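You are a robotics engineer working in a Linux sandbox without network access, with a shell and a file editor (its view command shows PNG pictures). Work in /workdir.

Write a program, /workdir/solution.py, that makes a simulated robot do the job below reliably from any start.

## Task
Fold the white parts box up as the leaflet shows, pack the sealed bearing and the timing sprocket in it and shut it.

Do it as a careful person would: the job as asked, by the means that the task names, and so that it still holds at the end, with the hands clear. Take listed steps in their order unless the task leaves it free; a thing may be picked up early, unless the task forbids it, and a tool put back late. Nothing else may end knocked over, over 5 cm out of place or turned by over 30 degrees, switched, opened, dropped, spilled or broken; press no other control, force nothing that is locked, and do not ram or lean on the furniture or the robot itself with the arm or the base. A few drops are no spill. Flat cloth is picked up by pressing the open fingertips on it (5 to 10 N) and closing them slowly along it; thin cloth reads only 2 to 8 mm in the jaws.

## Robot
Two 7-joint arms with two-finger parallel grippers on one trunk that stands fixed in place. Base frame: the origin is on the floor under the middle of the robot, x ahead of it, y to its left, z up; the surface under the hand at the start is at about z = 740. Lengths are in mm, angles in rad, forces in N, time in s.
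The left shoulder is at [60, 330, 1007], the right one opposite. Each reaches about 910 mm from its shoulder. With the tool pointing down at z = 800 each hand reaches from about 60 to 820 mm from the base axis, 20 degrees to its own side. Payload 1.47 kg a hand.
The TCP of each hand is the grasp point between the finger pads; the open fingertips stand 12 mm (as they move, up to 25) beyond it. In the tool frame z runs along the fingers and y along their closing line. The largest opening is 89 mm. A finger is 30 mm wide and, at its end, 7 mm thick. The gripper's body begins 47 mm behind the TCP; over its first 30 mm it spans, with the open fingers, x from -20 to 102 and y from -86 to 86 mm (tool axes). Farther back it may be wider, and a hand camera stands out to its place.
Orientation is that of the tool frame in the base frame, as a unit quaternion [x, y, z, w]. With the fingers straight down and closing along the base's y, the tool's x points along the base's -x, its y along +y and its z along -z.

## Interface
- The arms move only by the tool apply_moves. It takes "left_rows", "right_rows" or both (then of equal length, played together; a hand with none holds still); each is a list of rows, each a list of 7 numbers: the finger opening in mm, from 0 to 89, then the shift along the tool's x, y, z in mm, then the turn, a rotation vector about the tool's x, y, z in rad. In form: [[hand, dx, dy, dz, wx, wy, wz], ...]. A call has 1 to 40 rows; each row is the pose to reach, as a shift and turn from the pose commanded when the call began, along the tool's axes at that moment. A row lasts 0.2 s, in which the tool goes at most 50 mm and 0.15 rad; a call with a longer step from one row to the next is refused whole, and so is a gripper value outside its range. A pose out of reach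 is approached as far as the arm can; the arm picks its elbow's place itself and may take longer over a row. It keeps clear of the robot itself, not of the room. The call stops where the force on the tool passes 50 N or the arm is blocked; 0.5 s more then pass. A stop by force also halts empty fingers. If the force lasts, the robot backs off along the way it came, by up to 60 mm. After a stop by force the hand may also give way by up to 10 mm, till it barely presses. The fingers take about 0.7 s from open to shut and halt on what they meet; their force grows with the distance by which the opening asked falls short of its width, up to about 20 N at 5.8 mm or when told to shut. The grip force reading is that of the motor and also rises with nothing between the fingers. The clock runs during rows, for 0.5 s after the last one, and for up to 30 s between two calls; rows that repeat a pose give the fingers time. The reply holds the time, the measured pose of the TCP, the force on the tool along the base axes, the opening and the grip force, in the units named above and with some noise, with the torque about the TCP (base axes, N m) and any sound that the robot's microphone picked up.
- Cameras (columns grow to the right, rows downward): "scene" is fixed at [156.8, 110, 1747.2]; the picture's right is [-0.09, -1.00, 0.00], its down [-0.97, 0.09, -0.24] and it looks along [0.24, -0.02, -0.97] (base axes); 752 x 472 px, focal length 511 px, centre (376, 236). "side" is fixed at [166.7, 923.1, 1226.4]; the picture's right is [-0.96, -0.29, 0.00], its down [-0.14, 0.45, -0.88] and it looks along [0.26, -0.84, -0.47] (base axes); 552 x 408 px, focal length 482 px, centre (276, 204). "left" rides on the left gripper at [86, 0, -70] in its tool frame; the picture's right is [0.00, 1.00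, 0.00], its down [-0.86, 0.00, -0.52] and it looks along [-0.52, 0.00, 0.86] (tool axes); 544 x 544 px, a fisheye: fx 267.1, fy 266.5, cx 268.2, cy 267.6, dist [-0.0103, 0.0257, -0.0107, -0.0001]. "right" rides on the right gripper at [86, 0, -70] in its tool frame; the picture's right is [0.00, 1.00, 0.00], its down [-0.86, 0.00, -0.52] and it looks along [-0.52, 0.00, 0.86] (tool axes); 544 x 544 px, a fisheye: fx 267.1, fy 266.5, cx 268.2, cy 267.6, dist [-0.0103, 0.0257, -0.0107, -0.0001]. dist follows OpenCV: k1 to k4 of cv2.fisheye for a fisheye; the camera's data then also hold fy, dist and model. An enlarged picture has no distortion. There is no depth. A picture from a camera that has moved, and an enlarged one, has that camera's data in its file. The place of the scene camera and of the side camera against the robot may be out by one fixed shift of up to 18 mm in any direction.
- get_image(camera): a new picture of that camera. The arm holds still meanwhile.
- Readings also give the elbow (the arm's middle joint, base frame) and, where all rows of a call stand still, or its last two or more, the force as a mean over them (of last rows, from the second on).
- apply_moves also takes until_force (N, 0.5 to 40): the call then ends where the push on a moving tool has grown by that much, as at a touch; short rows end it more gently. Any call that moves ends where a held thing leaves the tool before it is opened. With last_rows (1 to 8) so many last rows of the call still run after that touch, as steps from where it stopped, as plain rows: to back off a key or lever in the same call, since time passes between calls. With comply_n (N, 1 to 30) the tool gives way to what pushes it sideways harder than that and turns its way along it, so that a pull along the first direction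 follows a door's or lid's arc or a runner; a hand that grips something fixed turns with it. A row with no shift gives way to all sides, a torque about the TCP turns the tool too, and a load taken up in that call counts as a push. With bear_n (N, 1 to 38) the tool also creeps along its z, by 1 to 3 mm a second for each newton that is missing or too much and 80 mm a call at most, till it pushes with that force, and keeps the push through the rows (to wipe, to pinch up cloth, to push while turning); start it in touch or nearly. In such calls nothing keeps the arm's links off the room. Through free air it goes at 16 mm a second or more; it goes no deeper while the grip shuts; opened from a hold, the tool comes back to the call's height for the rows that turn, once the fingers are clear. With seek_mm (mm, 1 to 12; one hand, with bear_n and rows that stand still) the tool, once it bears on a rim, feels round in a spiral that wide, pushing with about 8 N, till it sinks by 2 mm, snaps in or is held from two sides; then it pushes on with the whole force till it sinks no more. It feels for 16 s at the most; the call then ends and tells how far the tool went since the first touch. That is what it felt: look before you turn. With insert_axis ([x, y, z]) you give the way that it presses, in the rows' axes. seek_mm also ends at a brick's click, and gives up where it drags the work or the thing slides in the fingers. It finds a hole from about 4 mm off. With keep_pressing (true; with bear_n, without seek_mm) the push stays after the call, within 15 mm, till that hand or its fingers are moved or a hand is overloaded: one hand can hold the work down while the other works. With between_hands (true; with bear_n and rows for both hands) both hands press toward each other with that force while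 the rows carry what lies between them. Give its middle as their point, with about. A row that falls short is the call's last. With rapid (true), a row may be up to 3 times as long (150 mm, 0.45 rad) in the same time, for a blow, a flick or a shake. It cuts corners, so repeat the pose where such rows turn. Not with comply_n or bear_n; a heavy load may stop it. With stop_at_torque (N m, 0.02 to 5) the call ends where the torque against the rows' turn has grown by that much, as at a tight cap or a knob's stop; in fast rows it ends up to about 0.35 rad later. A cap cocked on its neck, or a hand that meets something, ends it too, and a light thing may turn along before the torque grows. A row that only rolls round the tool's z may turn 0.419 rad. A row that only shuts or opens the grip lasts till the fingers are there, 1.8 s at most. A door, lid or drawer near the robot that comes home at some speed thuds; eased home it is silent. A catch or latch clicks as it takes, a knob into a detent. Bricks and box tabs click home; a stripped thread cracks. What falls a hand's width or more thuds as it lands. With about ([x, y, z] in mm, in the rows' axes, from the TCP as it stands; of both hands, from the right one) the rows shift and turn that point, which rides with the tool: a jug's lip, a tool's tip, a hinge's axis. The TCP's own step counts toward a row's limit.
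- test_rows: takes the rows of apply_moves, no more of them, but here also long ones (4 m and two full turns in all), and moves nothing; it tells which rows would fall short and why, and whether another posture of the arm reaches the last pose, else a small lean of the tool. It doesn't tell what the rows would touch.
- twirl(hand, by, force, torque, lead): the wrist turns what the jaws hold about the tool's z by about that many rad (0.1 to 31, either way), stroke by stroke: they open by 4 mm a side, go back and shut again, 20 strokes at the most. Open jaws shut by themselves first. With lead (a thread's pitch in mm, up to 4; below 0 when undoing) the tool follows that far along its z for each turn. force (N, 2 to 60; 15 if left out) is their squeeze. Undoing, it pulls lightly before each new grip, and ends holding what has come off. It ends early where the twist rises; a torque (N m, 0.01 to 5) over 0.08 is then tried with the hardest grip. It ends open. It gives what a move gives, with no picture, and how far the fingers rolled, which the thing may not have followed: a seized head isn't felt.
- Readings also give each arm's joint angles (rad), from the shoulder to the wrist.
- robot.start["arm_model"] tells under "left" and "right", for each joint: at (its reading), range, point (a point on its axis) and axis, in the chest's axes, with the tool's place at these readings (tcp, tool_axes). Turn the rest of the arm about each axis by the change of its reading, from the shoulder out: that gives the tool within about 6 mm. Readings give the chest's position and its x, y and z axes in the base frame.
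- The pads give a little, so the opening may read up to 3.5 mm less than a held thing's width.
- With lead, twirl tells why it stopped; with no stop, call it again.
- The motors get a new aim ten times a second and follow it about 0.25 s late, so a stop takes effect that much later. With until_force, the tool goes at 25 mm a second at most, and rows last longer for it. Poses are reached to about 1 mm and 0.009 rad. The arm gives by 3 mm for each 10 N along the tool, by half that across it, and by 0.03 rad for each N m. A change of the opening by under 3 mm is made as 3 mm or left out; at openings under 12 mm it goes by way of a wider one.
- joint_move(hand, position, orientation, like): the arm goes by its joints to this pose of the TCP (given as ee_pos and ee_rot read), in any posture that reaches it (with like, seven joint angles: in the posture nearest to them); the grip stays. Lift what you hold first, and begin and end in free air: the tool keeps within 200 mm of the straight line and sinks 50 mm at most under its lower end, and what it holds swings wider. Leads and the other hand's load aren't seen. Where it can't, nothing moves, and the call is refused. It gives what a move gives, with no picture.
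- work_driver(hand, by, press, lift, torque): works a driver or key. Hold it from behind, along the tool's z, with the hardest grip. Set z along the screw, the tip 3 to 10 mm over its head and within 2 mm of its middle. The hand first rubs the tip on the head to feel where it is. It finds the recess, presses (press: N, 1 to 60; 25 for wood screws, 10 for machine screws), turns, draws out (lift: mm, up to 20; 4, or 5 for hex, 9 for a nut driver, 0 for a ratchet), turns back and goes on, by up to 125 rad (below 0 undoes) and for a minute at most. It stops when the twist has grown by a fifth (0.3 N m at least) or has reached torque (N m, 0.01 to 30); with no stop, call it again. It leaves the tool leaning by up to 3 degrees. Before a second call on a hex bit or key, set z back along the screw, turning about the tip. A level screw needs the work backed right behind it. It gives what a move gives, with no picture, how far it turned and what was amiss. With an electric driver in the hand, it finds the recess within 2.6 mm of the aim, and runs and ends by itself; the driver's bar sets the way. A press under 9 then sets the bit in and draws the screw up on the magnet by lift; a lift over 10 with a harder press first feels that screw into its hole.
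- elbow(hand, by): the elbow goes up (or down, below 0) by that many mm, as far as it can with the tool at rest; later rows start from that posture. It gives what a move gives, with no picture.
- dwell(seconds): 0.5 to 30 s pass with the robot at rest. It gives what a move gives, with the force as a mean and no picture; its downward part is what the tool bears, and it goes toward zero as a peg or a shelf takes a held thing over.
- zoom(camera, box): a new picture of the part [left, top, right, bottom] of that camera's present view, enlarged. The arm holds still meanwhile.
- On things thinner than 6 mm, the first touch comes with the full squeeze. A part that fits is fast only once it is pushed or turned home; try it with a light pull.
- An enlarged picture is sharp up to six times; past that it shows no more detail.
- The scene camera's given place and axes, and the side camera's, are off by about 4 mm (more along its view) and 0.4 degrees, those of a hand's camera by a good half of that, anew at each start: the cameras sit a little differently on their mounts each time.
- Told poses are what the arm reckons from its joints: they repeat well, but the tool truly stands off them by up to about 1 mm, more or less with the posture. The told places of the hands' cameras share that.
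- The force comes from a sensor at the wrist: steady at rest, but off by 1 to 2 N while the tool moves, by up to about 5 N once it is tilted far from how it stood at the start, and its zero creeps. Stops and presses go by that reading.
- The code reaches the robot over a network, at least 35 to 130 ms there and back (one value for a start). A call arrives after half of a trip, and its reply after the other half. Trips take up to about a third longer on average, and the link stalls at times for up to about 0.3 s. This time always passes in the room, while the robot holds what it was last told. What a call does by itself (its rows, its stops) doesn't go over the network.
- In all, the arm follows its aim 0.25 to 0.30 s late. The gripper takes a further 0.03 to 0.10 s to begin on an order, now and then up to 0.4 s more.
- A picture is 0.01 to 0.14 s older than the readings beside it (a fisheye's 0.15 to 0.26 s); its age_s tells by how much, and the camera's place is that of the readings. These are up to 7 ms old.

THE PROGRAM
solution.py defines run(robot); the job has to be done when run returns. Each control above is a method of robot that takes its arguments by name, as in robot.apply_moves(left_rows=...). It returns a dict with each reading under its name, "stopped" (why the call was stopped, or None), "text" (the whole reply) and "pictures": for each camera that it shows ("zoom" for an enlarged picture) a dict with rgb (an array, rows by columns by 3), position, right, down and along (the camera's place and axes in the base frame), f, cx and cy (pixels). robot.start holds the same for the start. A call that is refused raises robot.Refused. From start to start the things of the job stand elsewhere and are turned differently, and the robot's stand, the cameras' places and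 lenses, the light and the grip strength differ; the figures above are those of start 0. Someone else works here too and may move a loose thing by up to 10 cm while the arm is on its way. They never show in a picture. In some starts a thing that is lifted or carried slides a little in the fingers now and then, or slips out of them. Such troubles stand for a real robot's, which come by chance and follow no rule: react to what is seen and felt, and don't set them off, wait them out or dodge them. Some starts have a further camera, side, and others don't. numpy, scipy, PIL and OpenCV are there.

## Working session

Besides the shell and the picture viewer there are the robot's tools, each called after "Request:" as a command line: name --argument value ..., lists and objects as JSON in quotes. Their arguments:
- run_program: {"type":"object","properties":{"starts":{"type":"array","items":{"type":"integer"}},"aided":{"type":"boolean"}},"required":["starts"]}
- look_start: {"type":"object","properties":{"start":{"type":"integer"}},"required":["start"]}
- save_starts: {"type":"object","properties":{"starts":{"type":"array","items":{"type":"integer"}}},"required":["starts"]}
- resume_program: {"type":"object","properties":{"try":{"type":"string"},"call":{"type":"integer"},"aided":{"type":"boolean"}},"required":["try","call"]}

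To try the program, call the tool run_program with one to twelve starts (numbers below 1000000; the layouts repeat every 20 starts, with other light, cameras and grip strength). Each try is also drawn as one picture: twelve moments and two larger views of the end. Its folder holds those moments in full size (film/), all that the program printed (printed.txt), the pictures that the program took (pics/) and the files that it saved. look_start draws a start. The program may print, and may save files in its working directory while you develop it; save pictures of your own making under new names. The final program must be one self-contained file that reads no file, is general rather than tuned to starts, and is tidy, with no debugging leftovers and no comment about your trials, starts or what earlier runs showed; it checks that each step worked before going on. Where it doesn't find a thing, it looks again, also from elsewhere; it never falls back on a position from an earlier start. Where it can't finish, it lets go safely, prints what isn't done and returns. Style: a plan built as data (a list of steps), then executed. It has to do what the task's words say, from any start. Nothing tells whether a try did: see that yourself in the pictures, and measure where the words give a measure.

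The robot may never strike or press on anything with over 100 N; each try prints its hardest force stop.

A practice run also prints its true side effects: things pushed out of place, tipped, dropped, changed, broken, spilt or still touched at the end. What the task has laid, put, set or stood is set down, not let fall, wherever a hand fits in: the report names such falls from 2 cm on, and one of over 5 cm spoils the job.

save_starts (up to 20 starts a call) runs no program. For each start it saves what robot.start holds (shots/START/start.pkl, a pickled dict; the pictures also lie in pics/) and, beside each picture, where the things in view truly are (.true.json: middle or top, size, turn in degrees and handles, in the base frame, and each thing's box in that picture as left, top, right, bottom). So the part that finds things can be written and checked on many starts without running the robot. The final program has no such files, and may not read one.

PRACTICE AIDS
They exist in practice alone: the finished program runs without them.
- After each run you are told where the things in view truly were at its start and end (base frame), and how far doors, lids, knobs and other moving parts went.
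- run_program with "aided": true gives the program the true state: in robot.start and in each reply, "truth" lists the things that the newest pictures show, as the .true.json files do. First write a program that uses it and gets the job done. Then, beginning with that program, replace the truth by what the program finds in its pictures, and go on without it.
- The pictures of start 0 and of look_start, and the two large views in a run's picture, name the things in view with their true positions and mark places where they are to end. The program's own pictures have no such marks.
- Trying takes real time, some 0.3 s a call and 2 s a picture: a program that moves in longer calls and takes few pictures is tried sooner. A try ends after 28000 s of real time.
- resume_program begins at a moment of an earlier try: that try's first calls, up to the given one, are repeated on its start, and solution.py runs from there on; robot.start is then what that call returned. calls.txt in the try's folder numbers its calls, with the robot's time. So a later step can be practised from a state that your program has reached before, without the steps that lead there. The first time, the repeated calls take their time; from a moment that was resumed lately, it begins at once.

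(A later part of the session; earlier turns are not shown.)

```bash
cd /workdir; ls; ls dev runs; cat dev/mk; cat dev/core.py
```

```text
dev
pics
runs
shots
solution.py
start0
tab.py
v
dev:
core.py
dbg.py
lib.py
mk
mont.py
old
ops.py
rect.py
tr.py
x1.py
x10.py
x11.py
x12.py
x13.py
x2.py
x3.py
x4.py
x5.py
x6.py
x7.py
x8.py
x9.py

runs:
002_start10
003_start7
004_start7
005_start7
006_start7
007_start7
008_start7
009_start7
010_start7
011_start7
012_start7
013_start7
014_start7
015_start7
016_start7
017_start7
018_start7
019_start7
020_start7
021_start7
022_start7
023_start7
024_start7
025_start7
026_start7
027_start7
028_start7
029_start7
030_start7
031_start7
032_start7
033_start7
034_start7
035_start7
036_start7
037_start7
038_start7
039_start7
040_start7
#!/usr/bin/env python3
import sys,glob,os
os.chdir('/workdir/dev'); a=sys.argv[1:]; pre=''
if a[0]=='-r':
    d=glob.glob('/workdir/runs/%03d_*'%int(a[1]))[0]; c=int(a[2]); a=a[3:]
    t=float(open(d+'/calls.txt').read().split('\n')[c-1].split()[1])
    st=eval(open(glob.glob(d+'/**/state.txt',recursive=True)[0]).read())
    k=max(x for x in st if x<=t+.06); pre='RESUME=%r\n'%{k:st[k]}; print(d,'call',c,t,'state',k)
open('../solution.py','w').write(pre+''.join(open(f).read() for f in a))
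import cv2
import numpy as np
from scipy.spatial.transform import Rotation

HANDS = ("left", "right")
UP = np.array([0.0, 0.0, 1.0])
DOWN = np.diag([-1.0, 1.0, -1.0])
TABLE_Z = 740.0
TIP = np.array([0.0, 0.0, 24.0])    # end of the shut fingers, in the tool frame
FINGER = 15.0                       # half the width of a finger
JOINT_STIFFNESS = np.array([550.0, 500.0, 550.0, 1000.0, 600.0, 500.0, 300.0])  # N m / rad


class Failed(Exception):
    """A step did not do what it should."""


def vec(*values):
    return np.array(values, float)


def rot_z(degrees):
    return Rotation.from_euler("z", degrees, degrees=True).as_matrix()


# A pose is seven numbers: the end of the shut fingers (x, y, z), the hand's yaw (unwrapped,
# degrees), how far the wrist leans toward +x and +y (degrees), and the opening of the jaws.

def orientation(pose):
    lean = Rotation.from_rotvec([-pose[5], pose[4], 0.0], degrees=True).as_matrix()
    return lean @ rot_z(pose[3]) @ DOWN


def tcp_of(pose):
    return pose[:3] - orientation(pose) @ TIP


def shifted(pose, by):
    return np.r_[pose[:3] + by, pose[3:]]


def changed(pose, z=None, gap=None):
    pose = pose.copy()
    if z is not None:
        pose[2] = z
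    if gap is not None:
        pose[6] = gap
    return pose


def finger_rise(gap):
    """How much shorter the fingers are at this opening than when shut."""
    return 54.3 - np.sqrt(55.0 ** 2 - (gap / 2 - 9.0) ** 2)


class Arm:
    """Kinematics of one arm, from the robot's own description of it."""

    def __init__(self, start, hand):
        model = start["arm_model"][hand]
        axes, origin = np.array(start["chest axes"]).T, np.array(start["chest position"])
        self.zero = np.array(model["at"])
        self.points = np.array(model["point"]) @ axes.T + origin
        self.axes = np.array(model["axis"]) @ axes.T
        self.tcp = axes @ model["tcp"] + origin
        self.tool = Rotation.from_matrix(axes @ np.array(model["tool_axes"]).T).as_matrix()

    def forward(self, joints):
        """Fingertip, orientation and the fingertip's Jacobian at these joint angles."""
        turn, shift, points, axes = np.eye(3), np.zeros(3), [], []
        steps = Rotation.from_rotvec(self.axes * (joints - self.zero)[:, None]).as_matrix()
        for step, point, axis in zip(steps, self.points, self.axes):
            points.append(turn @ point + shift)
            axes.append(turn @ axis)
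            shift = shift + turn @ (point - step @ point)
            turn = turn @ step
        tip = turn @ (self.tcp + self.tool @ TIP) + shift
        return tip, turn @ self.tool, np.vstack([np.cross(axes, tip - points).T, np.transpose(axes)])

    def upright_posture(self, pose):
        """Joint angles for the pose with the elbow straight above the arm's line."""
        joints = vec(0.2, 0.0, 0.0, 2.0, 0.0, 1.2, np.radians(abs(pose[3])) - 2.9)
        free, scale = [0, 1, 3, 4, 5, 6], vec(1, 1, 1, 300, 300, 300)
        for _ in range(40):
            tip, turn, jacobian = self.forward(joints)
            error = np.r_[pose[:3] - tip, Rotation.from_matrix(orientation(pose) @ turn.T).as_rotvec()]
            step = np.linalg.lstsq(jacobian[:, free] * scale[:, None], error * scale, rcond=None)[0]
            joints[free] += np.clip(step, -0.3, 0.3)
        return joints


class Rig:
    """Both arms: moves through poses and keeps track of what they were told."""

    def __init__(self, robot):
        self.robot, self.reading = robot, robot.start
        self.arms = {hand: Arm(robot.start, hand) for hand in HANDS}
        self.zero = {hand: np.zeros(3) for hand in HANDS}
        self.aim = {hand: vec(0, 0, 0, 0, 0, 0, min(89.0, robot.start[hand + "_width"])) for hand in HANDS}
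        for hand in HANDS:
            self.aim[hand] = self.pose(hand)

    def note(self, reply):
        if "left_ee_pos" in reply:
            self.reading = reply
        return reply

    def pose(self, hand):
        """The measured pose, with the opening that was asked for."""
        turn = Rotation.from_quat(self.reading[hand + "_ee_rot"]).as_matrix()
        back = -turn[:, 2]
        lean = back[:2] * np.degrees(np.arctan2(np.hypot(*back[:2]), back[2])) / max(np.hypot(*back[:2]), 1e-9)
        flat = orientation(vec(0, 0, 0, 0, *lean)).T @ turn
        yaw, told = -np.degrees(np.arctan2(flat[1, 0], flat[0, 0])), self.aim[hand]
        yaw += 360 * np.round((told[3] - yaw) / 360)
        return np.r_[self.reading[hand + "_ee_pos"] + turn @ TIP, yaw, lean, told[6]]

    def width(self, hand):
        return self.reading[hand + "_width"]

    def force(self, hand):
        return np.array(self.reading[hand + "_contact_force"]) - self.zero[hand]

    def tare(self, hand):
        self.zero[hand] = np.array(self.reading[hand + "_contact_force"])

    def give(self, hand, force):
        """How far the fingertips yield to this force."""
        jacobian = self.arms[hand].forward(np.array(self.reading[hand + "_joint angles"]))[2][:3]
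        return jacobian @ (jacobian.T @ force / JOINT_STIFFNESS) / 1000

    def steps(self, hand, way, speed):
        """The way cut into poses that lie one row apart."""
        poses = [self.aim[hand]]
        for goal in way:
            last = poses[-1]
            turn = abs(goal[3] - last[3]) + np.hypot(*(goal - last)[4:6])
            far = max(np.linalg.norm(goal[:3] - last[:3]), np.linalg.norm(tcp_of(goal) - tcp_of(last)))
            count = max(1, int(np.ceil(max(far / (0.2 * speed), turn / 7.5) - 1e-6)))
            poses += list(np.linspace(last, goal, count + 1)[1:])
        return poses[1:]

    def rows(self, hand, poses):
        origin, axes = tcp_of(self.aim[hand]), orientation(self.aim[hand]).T
        return [[float(pose[6]), *(axes @ (tcp_of(pose) - origin)).tolist(),
                 *Rotation.from_matrix(axes @ orientation(pose)).as_rotvec().tolist()] for pose in poses]

    def move(self, ways, speed=200.0, rest=0):
        """Move each hand through its list of poses, then stand for `rest` rows."""
        steps = {hand: self.steps(hand, way, speed) for hand, way in ways.items()}
        count = max(map(len, steps.values())) + rest
        for poses in steps.values():
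            poses += [poses[-1]] * (count - len(poses))
        first = 0
        while first < count:
            size = 40
            for hand, poses in steps.items():
                turned = [abs(pose[3] - self.aim[hand][3]) > 150 for pose in poses[first:first + 40]]
                size = min(size, turned.index(True) if any(turned) else 40)
            parts = {hand: poses[first:first + size] for hand, poses in steps.items()}
            reply = self.note(self.robot.apply_moves(**{hand + "_rows": self.rows(hand, part)
                                                        for hand, part in parts.items()}))
            for hand, part in parts.items():
                self.aim[hand] = part[-1]
            self.check(reply, parts)
            first += size

    def check(self, reply, hands):
        """Give up the move if it was stopped or fell short."""
        short = [hand for hand in hands if np.linalg.norm(self.pose(hand)[:3] - self.aim[hand][:3])
                 > 5 + 1.5 * np.linalg.norm(self.force(hand))
                 or abs(self.pose(hand)[3] - self.aim[hand][3]) > 6]
        if reply["stopped"] or short:
            for hand in HANDS if reply["stopped"] else short:
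                self.aim[hand] = self.pose(hand)
            raise Failed(f"a move was cut short ({reply['stopped'] or 'out of reach'})")

    def go(self, hand, *way, **options):
        self.move({hand: list(way)}, **options)

    def travel(self, goals, height=130.0):
        """Rise to `height` above the table, cross over, and come down to the goals."""
        level = {hand: max(TABLE_Z + height, goal[2]) for hand, goal in goals.items()}
        low = {hand: [changed(self.aim[hand], z=level[hand])] for hand in goals
               if self.aim[hand][2] < level[hand] - 1}
        if low:
            self.move(low)
        self.move({hand: [changed(goal, z=level[hand])] for hand, goal in goals.items()})
        self.move({hand: [goal] for hand, goal in goals.items()}, speed=150.0, rest=2)
        for hand in goals:
            self.tare(hand)

    def straighten(self, hand, pose):
        """Go to a pose high in free air with the elbow upright."""
        self.note(self.robot.joint_move(
            hand=hand, position=tcp_of(pose).tolist(), like=self.arms[hand].upright_posture(pose).tolist(),
            orientation=Rotation.from_matrix(orientation(pose)).as_quat().tolist()))
        self.aim[hand] = changed(pose, gap=self.aim[hand][6])

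    def bear(self, wants, speed=20.0, tries=3, within=1.5):
        """Lean on things: each hand goes to its pose and on until it feels its force."""
        aims = {hand: shifted(pose, -self.give(hand, force)) for hand, (pose, force) in wants.items()}
        for _ in range(tries):
            self.move({hand: [aim] for hand, aim in aims.items()}, speed=speed, rest=2)
            misses = {hand: force - self.force(hand) for hand, (_, force) in wants.items()}
            worst = max(np.abs(miss).max() for miss in misses.values())
            if worst < within:
                break
            aims = {hand: shifted(aims[hand], -self.give(hand, miss)) for hand, miss in misses.items()}
        return worst


class Frame:
    """The blank's own axes: origin on the table under the middle of its floor, y toward the lid."""

    def __init__(self, x, y, yaw):
        self.origin, self.yaw, self.axes = vec(x, y, TABLE_Z), yaw, rot_z(yaw)

    def point(self, local):
        return self.origin + np.asarray(local, float) @ self.axes.T

    def local(self, point):
        return (np.asarray(point)[..., :3] - self.origin) @ self.axes

    def pose(self, local, yaw, lean=(0, 0), gap=0.0):
        return np.r_[self.point(local), yaw + self.yaw, self.axes[:2, :2] @ lean, gap]
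```

```bash
cd /workdir/dev; cat ops.py; cat dbg.py; cat x12.py
```

```text
CARD = 3.0
HOLD_FORCE = 26.0


def lowest_corner(pose):
    """How far the lowest corner of the shut fingers lies under the middle of their end."""
    return np.abs(orientation(pose)[2, :2]) @ [FINGER, 4.6]


def hover(pose, height=10.0):
    return shifted(pose, UP * (height + lowest_corner(pose)))


def press_down(rig, spots, force):
    """From just above its spot, each hand presses straight down on the card."""
    rig.move({hand: [hover(spot, -2.5)] for hand, spot in spots.items()}, speed=25.0, rest=2)
    wants = {hand: (changed(hover(spot, 0), z=rig.pose(hand)[2]), UP * force) for hand, spot in spots.items()}
    if rig.bear(wants, speed=30.0, within=0.12 * force + 1) > 0.4 * force + 1:
        raise Failed("the card is not where the hand presses")


class Crease:
    """A hinge line on the table, and a shut hand that works on its panel with its narrow side."""

    def __init__(self, rig, box, hand, yaw, at, out):
        self.rig, self.box, self.hand, self.yaw = rig, box, hand, yaw
        self.at, self.out = vec(*at, 0), vec(*out, 0)

    def pose(self, away, z, force=(0, 0)):
        """The finger's leading edge so far from the hinge and so high, when it bears `force`."""
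        pose = self.box.pose(self.at + self.out * (away + FINGER) + UP * z, self.yaw)
        return shifted(pose, -self.rig.give(self.hand, self.push(*force)))

    def push(self, outward, upward):
        return self.box.axes @ self.out * outward + UP * upward

    def where(self):
        offset = self.box.local(self.rig.pose(self.hand)) - self.at
        return offset @ self.out - FINGER, offset[2]

    def felt(self):
        force = self.rig.force(self.hand) @ self.box.axes
        return force @ self.out, force[2]

    def bite(self, edge, floor, force):
        """With the fingertips on the table, push against the card's edge."""
        self.rig.go(self.hand, self.pose(edge + 2, floor - 0.3), speed=20.0)
        self.rig.bear({self.hand: (self.pose(edge, floor), self.push(force, 2.0))}, speed=8.0, within=1.2)
        return self.where()[0]

    def prise(self, length, force=9.0, upto=46, sag=0.0):
        """Lift the panel's edge off the table by friction, far enough for the crease to set."""
        rig, hand = self.rig, self.hand
        rig.go(hand, self.pose(length + 5, -3), speed=25.0, rest=2)
        floor = self.where()[1]
        edge = self.bite(length, floor, 0.75 * force)
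        print('  bite1', np.array(self.where()), np.array(self.felt()), floor)
        rig.go(hand, shifted(rig.aim[hand], UP * 5), speed=3.0)
        rig.go(hand, self.pose(edge + 2, floor + 3.5), speed=10.0)
        edge = self.bite(edge, floor, force)
        print('  bite2', np.array(self.where()), np.array(self.felt()))
        start = rig.aim[hand]

        def arc(degrees):
            angle = np.radians(degrees)
            reach = length - sag * min(1, degrees / 20) ** 2
            return shifted(start, self.push(reach * np.cos(angle) - length, reach * np.sin(angle) + min(2, degrees / 2)))
        rig.go(hand, *map(arc, np.degrees(np.arange(1, 11) / length)), *map(arc, np.linspace(630 / length, upto, 20)), speed=30.0, rest=2)
        print('  lift', np.array(self.where()), np.array(self.felt()))
        return edge, floor, self.felt()[0] > 2.5

    def fold_over(self, length, floor, degrees, force=4.5):
        """Push the raised panel up and over, then let it spring back gently."""
        def arc(degrees):
            angle, reach = np.radians(degrees), length - 13
            cos, sin = np.cos(angle), np.sin(angle)
            bear = (force * sin, -force * cos * (degrees > 90))
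            if degrees <= 90:
                return self.pose(length * cos + 1.5 * sin, max(floor + 3, 1.5 + length * sin - 13), bear)
            return self.pose(reach * cos + 1.5 * sin, 1.5 + reach * sin - 1.5 * cos, bear)
        way = [arc(angle) for angle in np.linspace(20, degrees, 24)]
        self.rig.go(self.hand, *way, speed=50.0, rest=2)
        print('  over', np.array(self.where()), np.array(self.felt()))
        return way


def let_up(rig, hands, height):
    """Take the load off without dragging, then rise."""
    rig.move({hand: [shifted(rig.pose(hand), UP * 4)] for hand in hands}, speed=40.0)
    rig.move({hand: [changed(rig.aim[hand], z=TABLE_Z + height)] for hand in hands})



def along(degrees):
    """Direction of a front panel that has been folded this far, in the box's axes."""
    return vec(0, -np.cos(np.radians(degrees)), np.sin(np.radians(degrees)))


def hook_point(wall, top, inner, reach):
    """A point on the outer face of the inner wall, for these three fold angles."""
    return (vec(0, -91.5, 1.5) + 51.1 * along(wall) + 6.9 * along(wall + top)
            + reach * along(wall + top + inner) - 1.5 * along(wall + top + inner + 90))


def jaws(box, inner_tip, lean, gap, yaw=-180):
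    """Open jaws that lean toward the front, with the inner fingertip at this point."""
    across, down = along(180 - lean), along(270 - lean)
    return box.pose(inner_tip - across * gap / 2 + down * finger_rise(gap), yaw, (0, -lean), gap)


PARK = {"left": vec(400, 400, 900), "right": vec(400, -250, 900)}


def park(rig, *hands):
    rig.move({hand: [changed(rig.aim[hand], z=max(900, rig.aim[hand][2]))] for hand in hands})
    rig.move({hand: [np.r_[PARK[hand], rig.aim[hand][3:]]] for hand in hands})


def reach(rig, goals):
    """Turn at the parking place, then go to the goals, one hand after the other."""
    park(rig, *goals)
    rig.move({hand: [np.r_[PARK[hand], goal[3], 0, 0, goal[6]]] for hand, goal in goals.items()})
    for hand in goals:
        if abs(rig.reading[hand + "_joint angles"][2]) > 0.5:
            rig.straighten(hand, rig.aim[hand])
    for hand, goal in goals.items():
        rig.travel({hand: goal}, height=110)


def back_dir(d): return vec(0,np.cos(np.radians(d)),np.sin(np.radians(d)))
def lid_point(B,L,r): return vec(0,91.5,1.5)+51.1*back_dir(B)+r*back_dir(B+L)+1.5*back_dir(B+L-90)
def corner(box,p,lean): return box.pose(p+15*back_dir(-lean),270,(0,lean))
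def edge(box,p,lean): return box.pose(p+4.6*back_dir(-lean),180,(0,lean))
np.set_printoptions(precision=1, suppress=True, linewidth=220)
TRUTH={}; FRESH=set(); PICS={}; LOG={}
_note=Rig.note; _init=Rig.__init__; _check=Rig.check; _str=Rig.straighten
def note(s,r):
    for l in r.get('text','').split('\n'):
        if l and not l.startswith(('clock','left_','right_','chest','left joints','right joints','taken')) and 'as was asked' not in l and 'f, cx and cy' not in l: print('  MSG',l[:200])
    PICS.update(r.get('pictures') or {})
    tr=r.get('truth')
    if tr and r.get('pictures'):
        if isinstance(tr,dict): tr=tr['things']
        FRESH.clear()
        for t in tr:
            n=t['name'].replace('white parts box','').strip() or 'box'
            TRUTH[n]=t; FRESH.add(n)
    return _note(s,r)
def save(s):
    LOG[s.reading['clock']]=({h:v.tolist() for h,v in s.aim.items()},{h:v.tolist() for h,v in s.zero.items()})
    open('state.txt','w').write(repr(LOG))
    with open('data.txt','a') as f: f.write(repr([(h,s.reading[h+'_joint angles'],tcp_of(s.aim[h]).tolist(),orientation(s.aim[h]).tolist(),s.reading[h+'_ee_pos'],s.reading[h+'_ee_rot'],s.force(h).tolist(),s.reading[h+'_torque']) for h in HANDS])+'\n')
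def init(s,robot):
    _init(s,robot); s.note(robot.start)
    if robot.start['clock']>0 and 'RESUME' in globals():
        a,z=list(RESUME.values())[0]
        s.aim={h:np.array(v) for h,v in a.items()}; s.zero={h:np.array(v) for h,v in z.items()}
def check(s,r,hands):
    try: _check(s,r,hands)
    except Failed:
        for h in HANDS: print('  FAIL',h,s.pose(h),s.force(h),np.array(s.reading[h+'_joint angles']))
        raise
    finally: save(s)
def straighten(s,h,p): _str(s,h,p); save(s)
Rig.note=note; Rig.__init__=init; Rig.check=check; Rig.straighten=straighten
def project(pic,P):
    d=P-np.array(pic['position']); x=d@pic['right']; y=d@pic['down']; z=d@pic['along']
    if pic.get('model')=='fisheye':
        r=np.hypot(x,y); t=np.arctan2(r,z); k=pic['dist']
        td=t*(1+k[0]*t**2+k[1]*t**4+k[2]*t**6+k[3]*t**8)/np.maximum(r,1e-9)
        return np.stack([pic['f']*x*td+pic['cx'],pic['fy']*y*td+pic['cy']],-1)
    return np.stack([pic['f']*x/z+pic['cx'],pic.get('fy',pic['f'])*y/z+pic['cy']],-1)
def img(rig,c): return rig.note(rig.robot.get_image(camera=c))
def zoom(rig,c,p,half):
    if c not in PICS or c in HANDS: img(rig,c)
    u=project(PICS[c],np.array([p],float))[0]
    return rig.note(rig.robot.zoom(camera=c,box=[int(u[0]-half),int(u[1]-half*.7),int(u[0]+half),int(u[1]+half*.7)]))
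SHORT={'left side':'S-','right side':'S+','left front ear':'Ef-','right front ear':'Ef+','left back ear':'Eb-','right back ear':'Eb+','front wall':'F','wall top':'T','inner wall':'I','back wall':'B','lid':'L','left lid wing':'W-','right lid wing':'W+','lid flap':'P'}
ONLY=None
def angles():
    b=TRUTH['box']
    return ' '.join(f"{k}{'=' if n in FRESH else '?'}{TRUTH[n]['now']:.0f}" for n,k in SHORT.items() if (ONLY is None or k in ONLY) and n in TRUTH and abs(TRUTH[n]['now'])>.6)+f" box{b['centre']},{b['yaw']},t{b['tilt']}"
def true_frame(rig,cam='side'):
    img(rig,cam)
    if 'box' not in FRESH: img(rig,'scene')
    T=TRUTH; yaw=T['box']['yaw']
    n=[(k,p) for k,p in {'front wall':(0,-91.5),'back wall':(0,91.5),'left side':(-86.5,0),'right side':(86.5,0)}.items() if k in FRESH]
    ax=[np.degrees(np.arctan2(T[k]['axis'][1],T[k]['axis'][0])) for k,_ in n]
    ax=[(a-yaw+45)%90-45+yaw for a in ax]; yaw=np.mean(ax+[yaw])
    o=np.mean([np.array(T[k]['pivot'][:2])-rot_z(yaw)[:2,:2]@p for k,p in n]+[T['box']['centre'][:2]],0)
    return Frame(*o,yaw)
def report(rig,box,tag,cam='side',at=None,half=90):
    zoom(rig,cam,box.point(at if at is not None else (0,0,20)),half)
    print(tag,'|',*[f"{h[0].upper()} {box.local(rig.pose(h))} F{rig.force(h)@box.axes} w{rig.width(h):.0f}" for h in HANDS],'|',angles(),f"t={rig.reading['clock']:.0f}")
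def joints(rig): print('  q',*[np.array(rig.reading[h+'_joint angles']) for h in HANDS])
ONLY='B L W- W+ P Eb- Eb+'.split()
def run(robot):
    rig=Rig(robot)
    box=true_frame(rig,'scene')
    rep=lambda t:report(rig,box,t,cam='scene',at=(0,80,70),half=100)
    spot=box.pose((0,0,3),-180,(0,-10))
    c=Crease(rig,box,'left',270,(0,142.6),(0,1))
    reach(rig,{'right':hover(spot),'left':c.pose(181,8)})
    press_down(rig,{'right':spot},26)
    _,floor,ok=c.prise(174.5,force=4,upto=25,sag=0)
    def up(d): a=np.radians(d); return c.pose(174*np.cos(a)+1.5,174*np.sin(a)-18)
    rig.go('left',*[up(d) for d in range(30,91,5)],speed=80)
    rig.go('left',edge(box,lid_point(0,88,155),50),speed=80,rest=2); rep('lean'); joints(rig)
    rig.go('left',edge(box,lid_point(0,88,60),50),edge(box,lid_point(0,80,15),50),speed=80,rest=2); rep('low'); joints(rig)
    def p1(b): return edge(box,lid_point(b,80-b*.4,14),50)
    for B in (20,40,60):
        rig.go('left',*map(p1,np.arange(B-15,B+1,5)),speed=30,rest=2); rep(B)
    rig.note(robot.dwell(seconds=4))
    rig.go('left',*map(p1,(50,40,30,20)),speed=50,rest=2); rep('back')
    let_up(rig,['right'],100)
    rig.travel({'right':box.pose((0,-109,41),-270,(0,-15))},height=100); rep('stop')
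    def p2(b,l,r): return edge(box,lid_point(b,l,r),50-b*.25)
    for a in ((40,55,22),(60,55,22),(75,55,22),(90,55,22),(90,62,60),(90,70,100),(90,78,130),(90,84,140),(90,90,140)):
        rig.go('left',p2(*a),speed=40,rest=2); rep(a)
        if rig.force('left')[2]>12: break
```

```bash
cd /workdir; ls runs/040_start7 runs/040_start7/* | head -80; cat runs/040_start7/calls.txt | tail -32; ls v start0/pics; cat dev/x11.py dev/x10.py dev/x9.py dev/x8.py
```

```text
runs/040_start7/calls.txt
runs/040_start7/data.txt
runs/040_start7/film.png
runs/040_start7/printed.txt
runs/040_start7/solution.py
runs/040_start7/state.txt

runs/040_start7:
calls.txt
data.txt
film
film.png
pics
printed.txt
solution.py
state.txt

runs/040_start7/film:
00_534s.png
01_534s.png
02_534s.png
03_534s.png
04_534s.png
05_564s.png
06_564s.png
07_593s.png
08_593s.png
09_593s.png
10_609s.png
11_609s.png

runs/040_start7/pics:
395_zoom.json
395_zoom.png
396_scene.json
396_scene.png
423_zoom.json
423_zoom.png
425_zoom.json
425_zoom.png
427_zoom.json
427_zoom.png
430_zoom.json
430_zoom.png
432_zoom.json
432_zoom.png
435_zoom.json
435_zoom.png
349 555.8 s apply_moves
350 556.9 s apply_moves
351 558.1 s apply_moves
352 559.7 s apply_moves
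353 560.7 s apply_moves
354 562.3 s apply_moves
355 563.6 s apply_moves
356 565.9 s apply_moves
357 566.9 s apply_moves
358 567.7 s apply_moves
359 569.3 s apply_moves
360 570.7 s apply_moves
361 571.9 s apply_moves
362 578.9 s apply_moves
363 582.1 s apply_moves
364 586.9 s apply_moves
365 587.0 s zoom
366 589.8 s apply_moves
367 589.8 s zoom
368 591.6 s apply_moves
369 591.7 s zoom
370 593.5 s apply_moves
371 593.5 s zoom
372 595.4 s apply_moves
373 595.4 s zoom
374 600.0 s dwell
375 601.8 s apply_moves
376 601.8 s zoom
377 603.0 s apply_moves
378 604.2 s apply_moves
379 607.4 s apply_moves
380 608.6 s apply_moves
start0/pics:
000_left.json
000_left.png
000_right.json
000_right.png
000_scene.json
000_scene.png
000_side.json
000_side.png

v:
all0.png
all1.png
leaf.png
m.png
m2.png
r.png
top.png
def panel(rig,box,c,length,top,shift,name):
    h=c.hand; rep=lambda t:report(rig,box,name+t,cam='scene',at=(0,240,10),half=70)
    for i in range(3):
        edge,floor,ok=c.prise(length,force=11+2*i); rep('prised')
        rig.go(h,c.pose(edge+4,c.where()[1]),c.pose(edge+4,floor+3),speed=50)
        if ok: break
    c.at=c.at+c.out*(edge-length)+shift
    way=c.fold_over(length,floor,top); rep('over'); joints(rig)
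    rig.go(h,*way[:9:-2],speed=80); rig.go(h,changed(rig.aim[h],z=820),speed=80); rep('rest')
def run(robot):
    rig=Rig(robot)
    for s in (-1,1):
        box=true_frame(rig,'scene')
        spot=box.pose((-15*s,188,3),-270,(-10*s,-10))
        c=Crease(rig,box,'left',90+90*s,(82*s,228),(s,0))
        reach(rig,{'right':hover(spot),'left':c.pose(49.3,8)})
        press_down(rig,{'right':spot},HOLD_FORCE); joints(rig)
        panel(rig,box,c,44.3,173,[0,32,0],'W')
        let_up(rig,['right'],100)
    box=true_frame(rig,'scene')
    spot=box.pose((0,200,3),-270,(0,-10))
    c=Crease(rig,box,'left',270,(0,316),(0,1))
    reach(rig,{'right':hover(spot),'left':c.pose(52,8)})
    press_down(rig,{'right':spot},HOLD_FORCE); joints(rig)
    panel(rig,box,c,46.5,177,[0,0,0],'P')
    let_up(rig,['right'],100); report(rig,box,'end',at=(0,200,10),half=200)
def run(robot):
    rig=Rig(robot); print(robot.start.keys())
    rig.go('left',changed(rig.aim['left'],z=860))
    box=true_frame(rig)
    rep=lambda t:report(rig,box,t,at=(-50,-90,30),half=40)
    rep('free')
    spot=box.pose((0,-88,56),-270)
    rig.travel({'right':hover(spot)},height=100)
    for f in (8,16,25,35):
        rig.bear({'right':(changed(spot,z=min(spot[2],rig.pose('right')[2])),UP*f)}); rep(f)
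    let_up(rig,['right'],120); rep('up')
    print({k:v for k,v in TRUTH['inner wall'].items()})
def run(robot):
    rig=Rig(robot)
    for h in HANDS: rig.aim[h]=rig.pose(h)
    rig.aim['right'][6]=19.8
    box=true_frame(rig)
    rep=lambda t:report(rig,box,t,at=(-30,-90,30),half=50)
    def P(z,lean,gap,w): return changed(box.pose((0,-93+w/2,z),-180,(0,-lean)),gap=gap)
    for a in ((18,7,30,30),(5,7,30,30),(5,5,0,18),(5,12,0,16),(5,0,0,11),(5,0,40,11)):
        try: rig.go('right',P(*a),speed=30,rest=4)
        except Failed as e: print(e)
        rep(a); print(rig.reading['right_gripper_force'])
    rig.go('right',changed(rig.aim['right'],z=860)); rep('up')
def roll_pose(box,F,h,r=36):
    p=hook_point(F,h*.58,h*.42,r)
    lean=min(40,(180-h)/2)
    gap=min(62,(p[1]+93.5)/np.cos(np.radians(lean))) if h>95 else 62
    return jaws(box,p,lean,gap)
def run(robot):
    rig=Rig(robot)
    box=true_frame(rig)
    rep=lambda t:report(rig,box,t,at=(0,-90,40),half=70)
    p=roll_pose(box,60,60)
    rig.travel({'right':shifted(p,UP*10)},height=110); rep('over'); joints(rig)
    for F,h in ((75,75),(87,92),(90,115),(90,135),(90,150),(90,165)):
        rig.go('right',roll_pose(box,F,h),speed=30,rest=2); rep((F,h))
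    p=roll_pose(box,90,180)
    rig.go('right',p,speed=30,rest=3); rep(180)
    rig.go('right',changed(p,gap=0),rest=4); rep('shut')
    rig.go('right',changed(p,gap=40),rest=4); rep('open')
```

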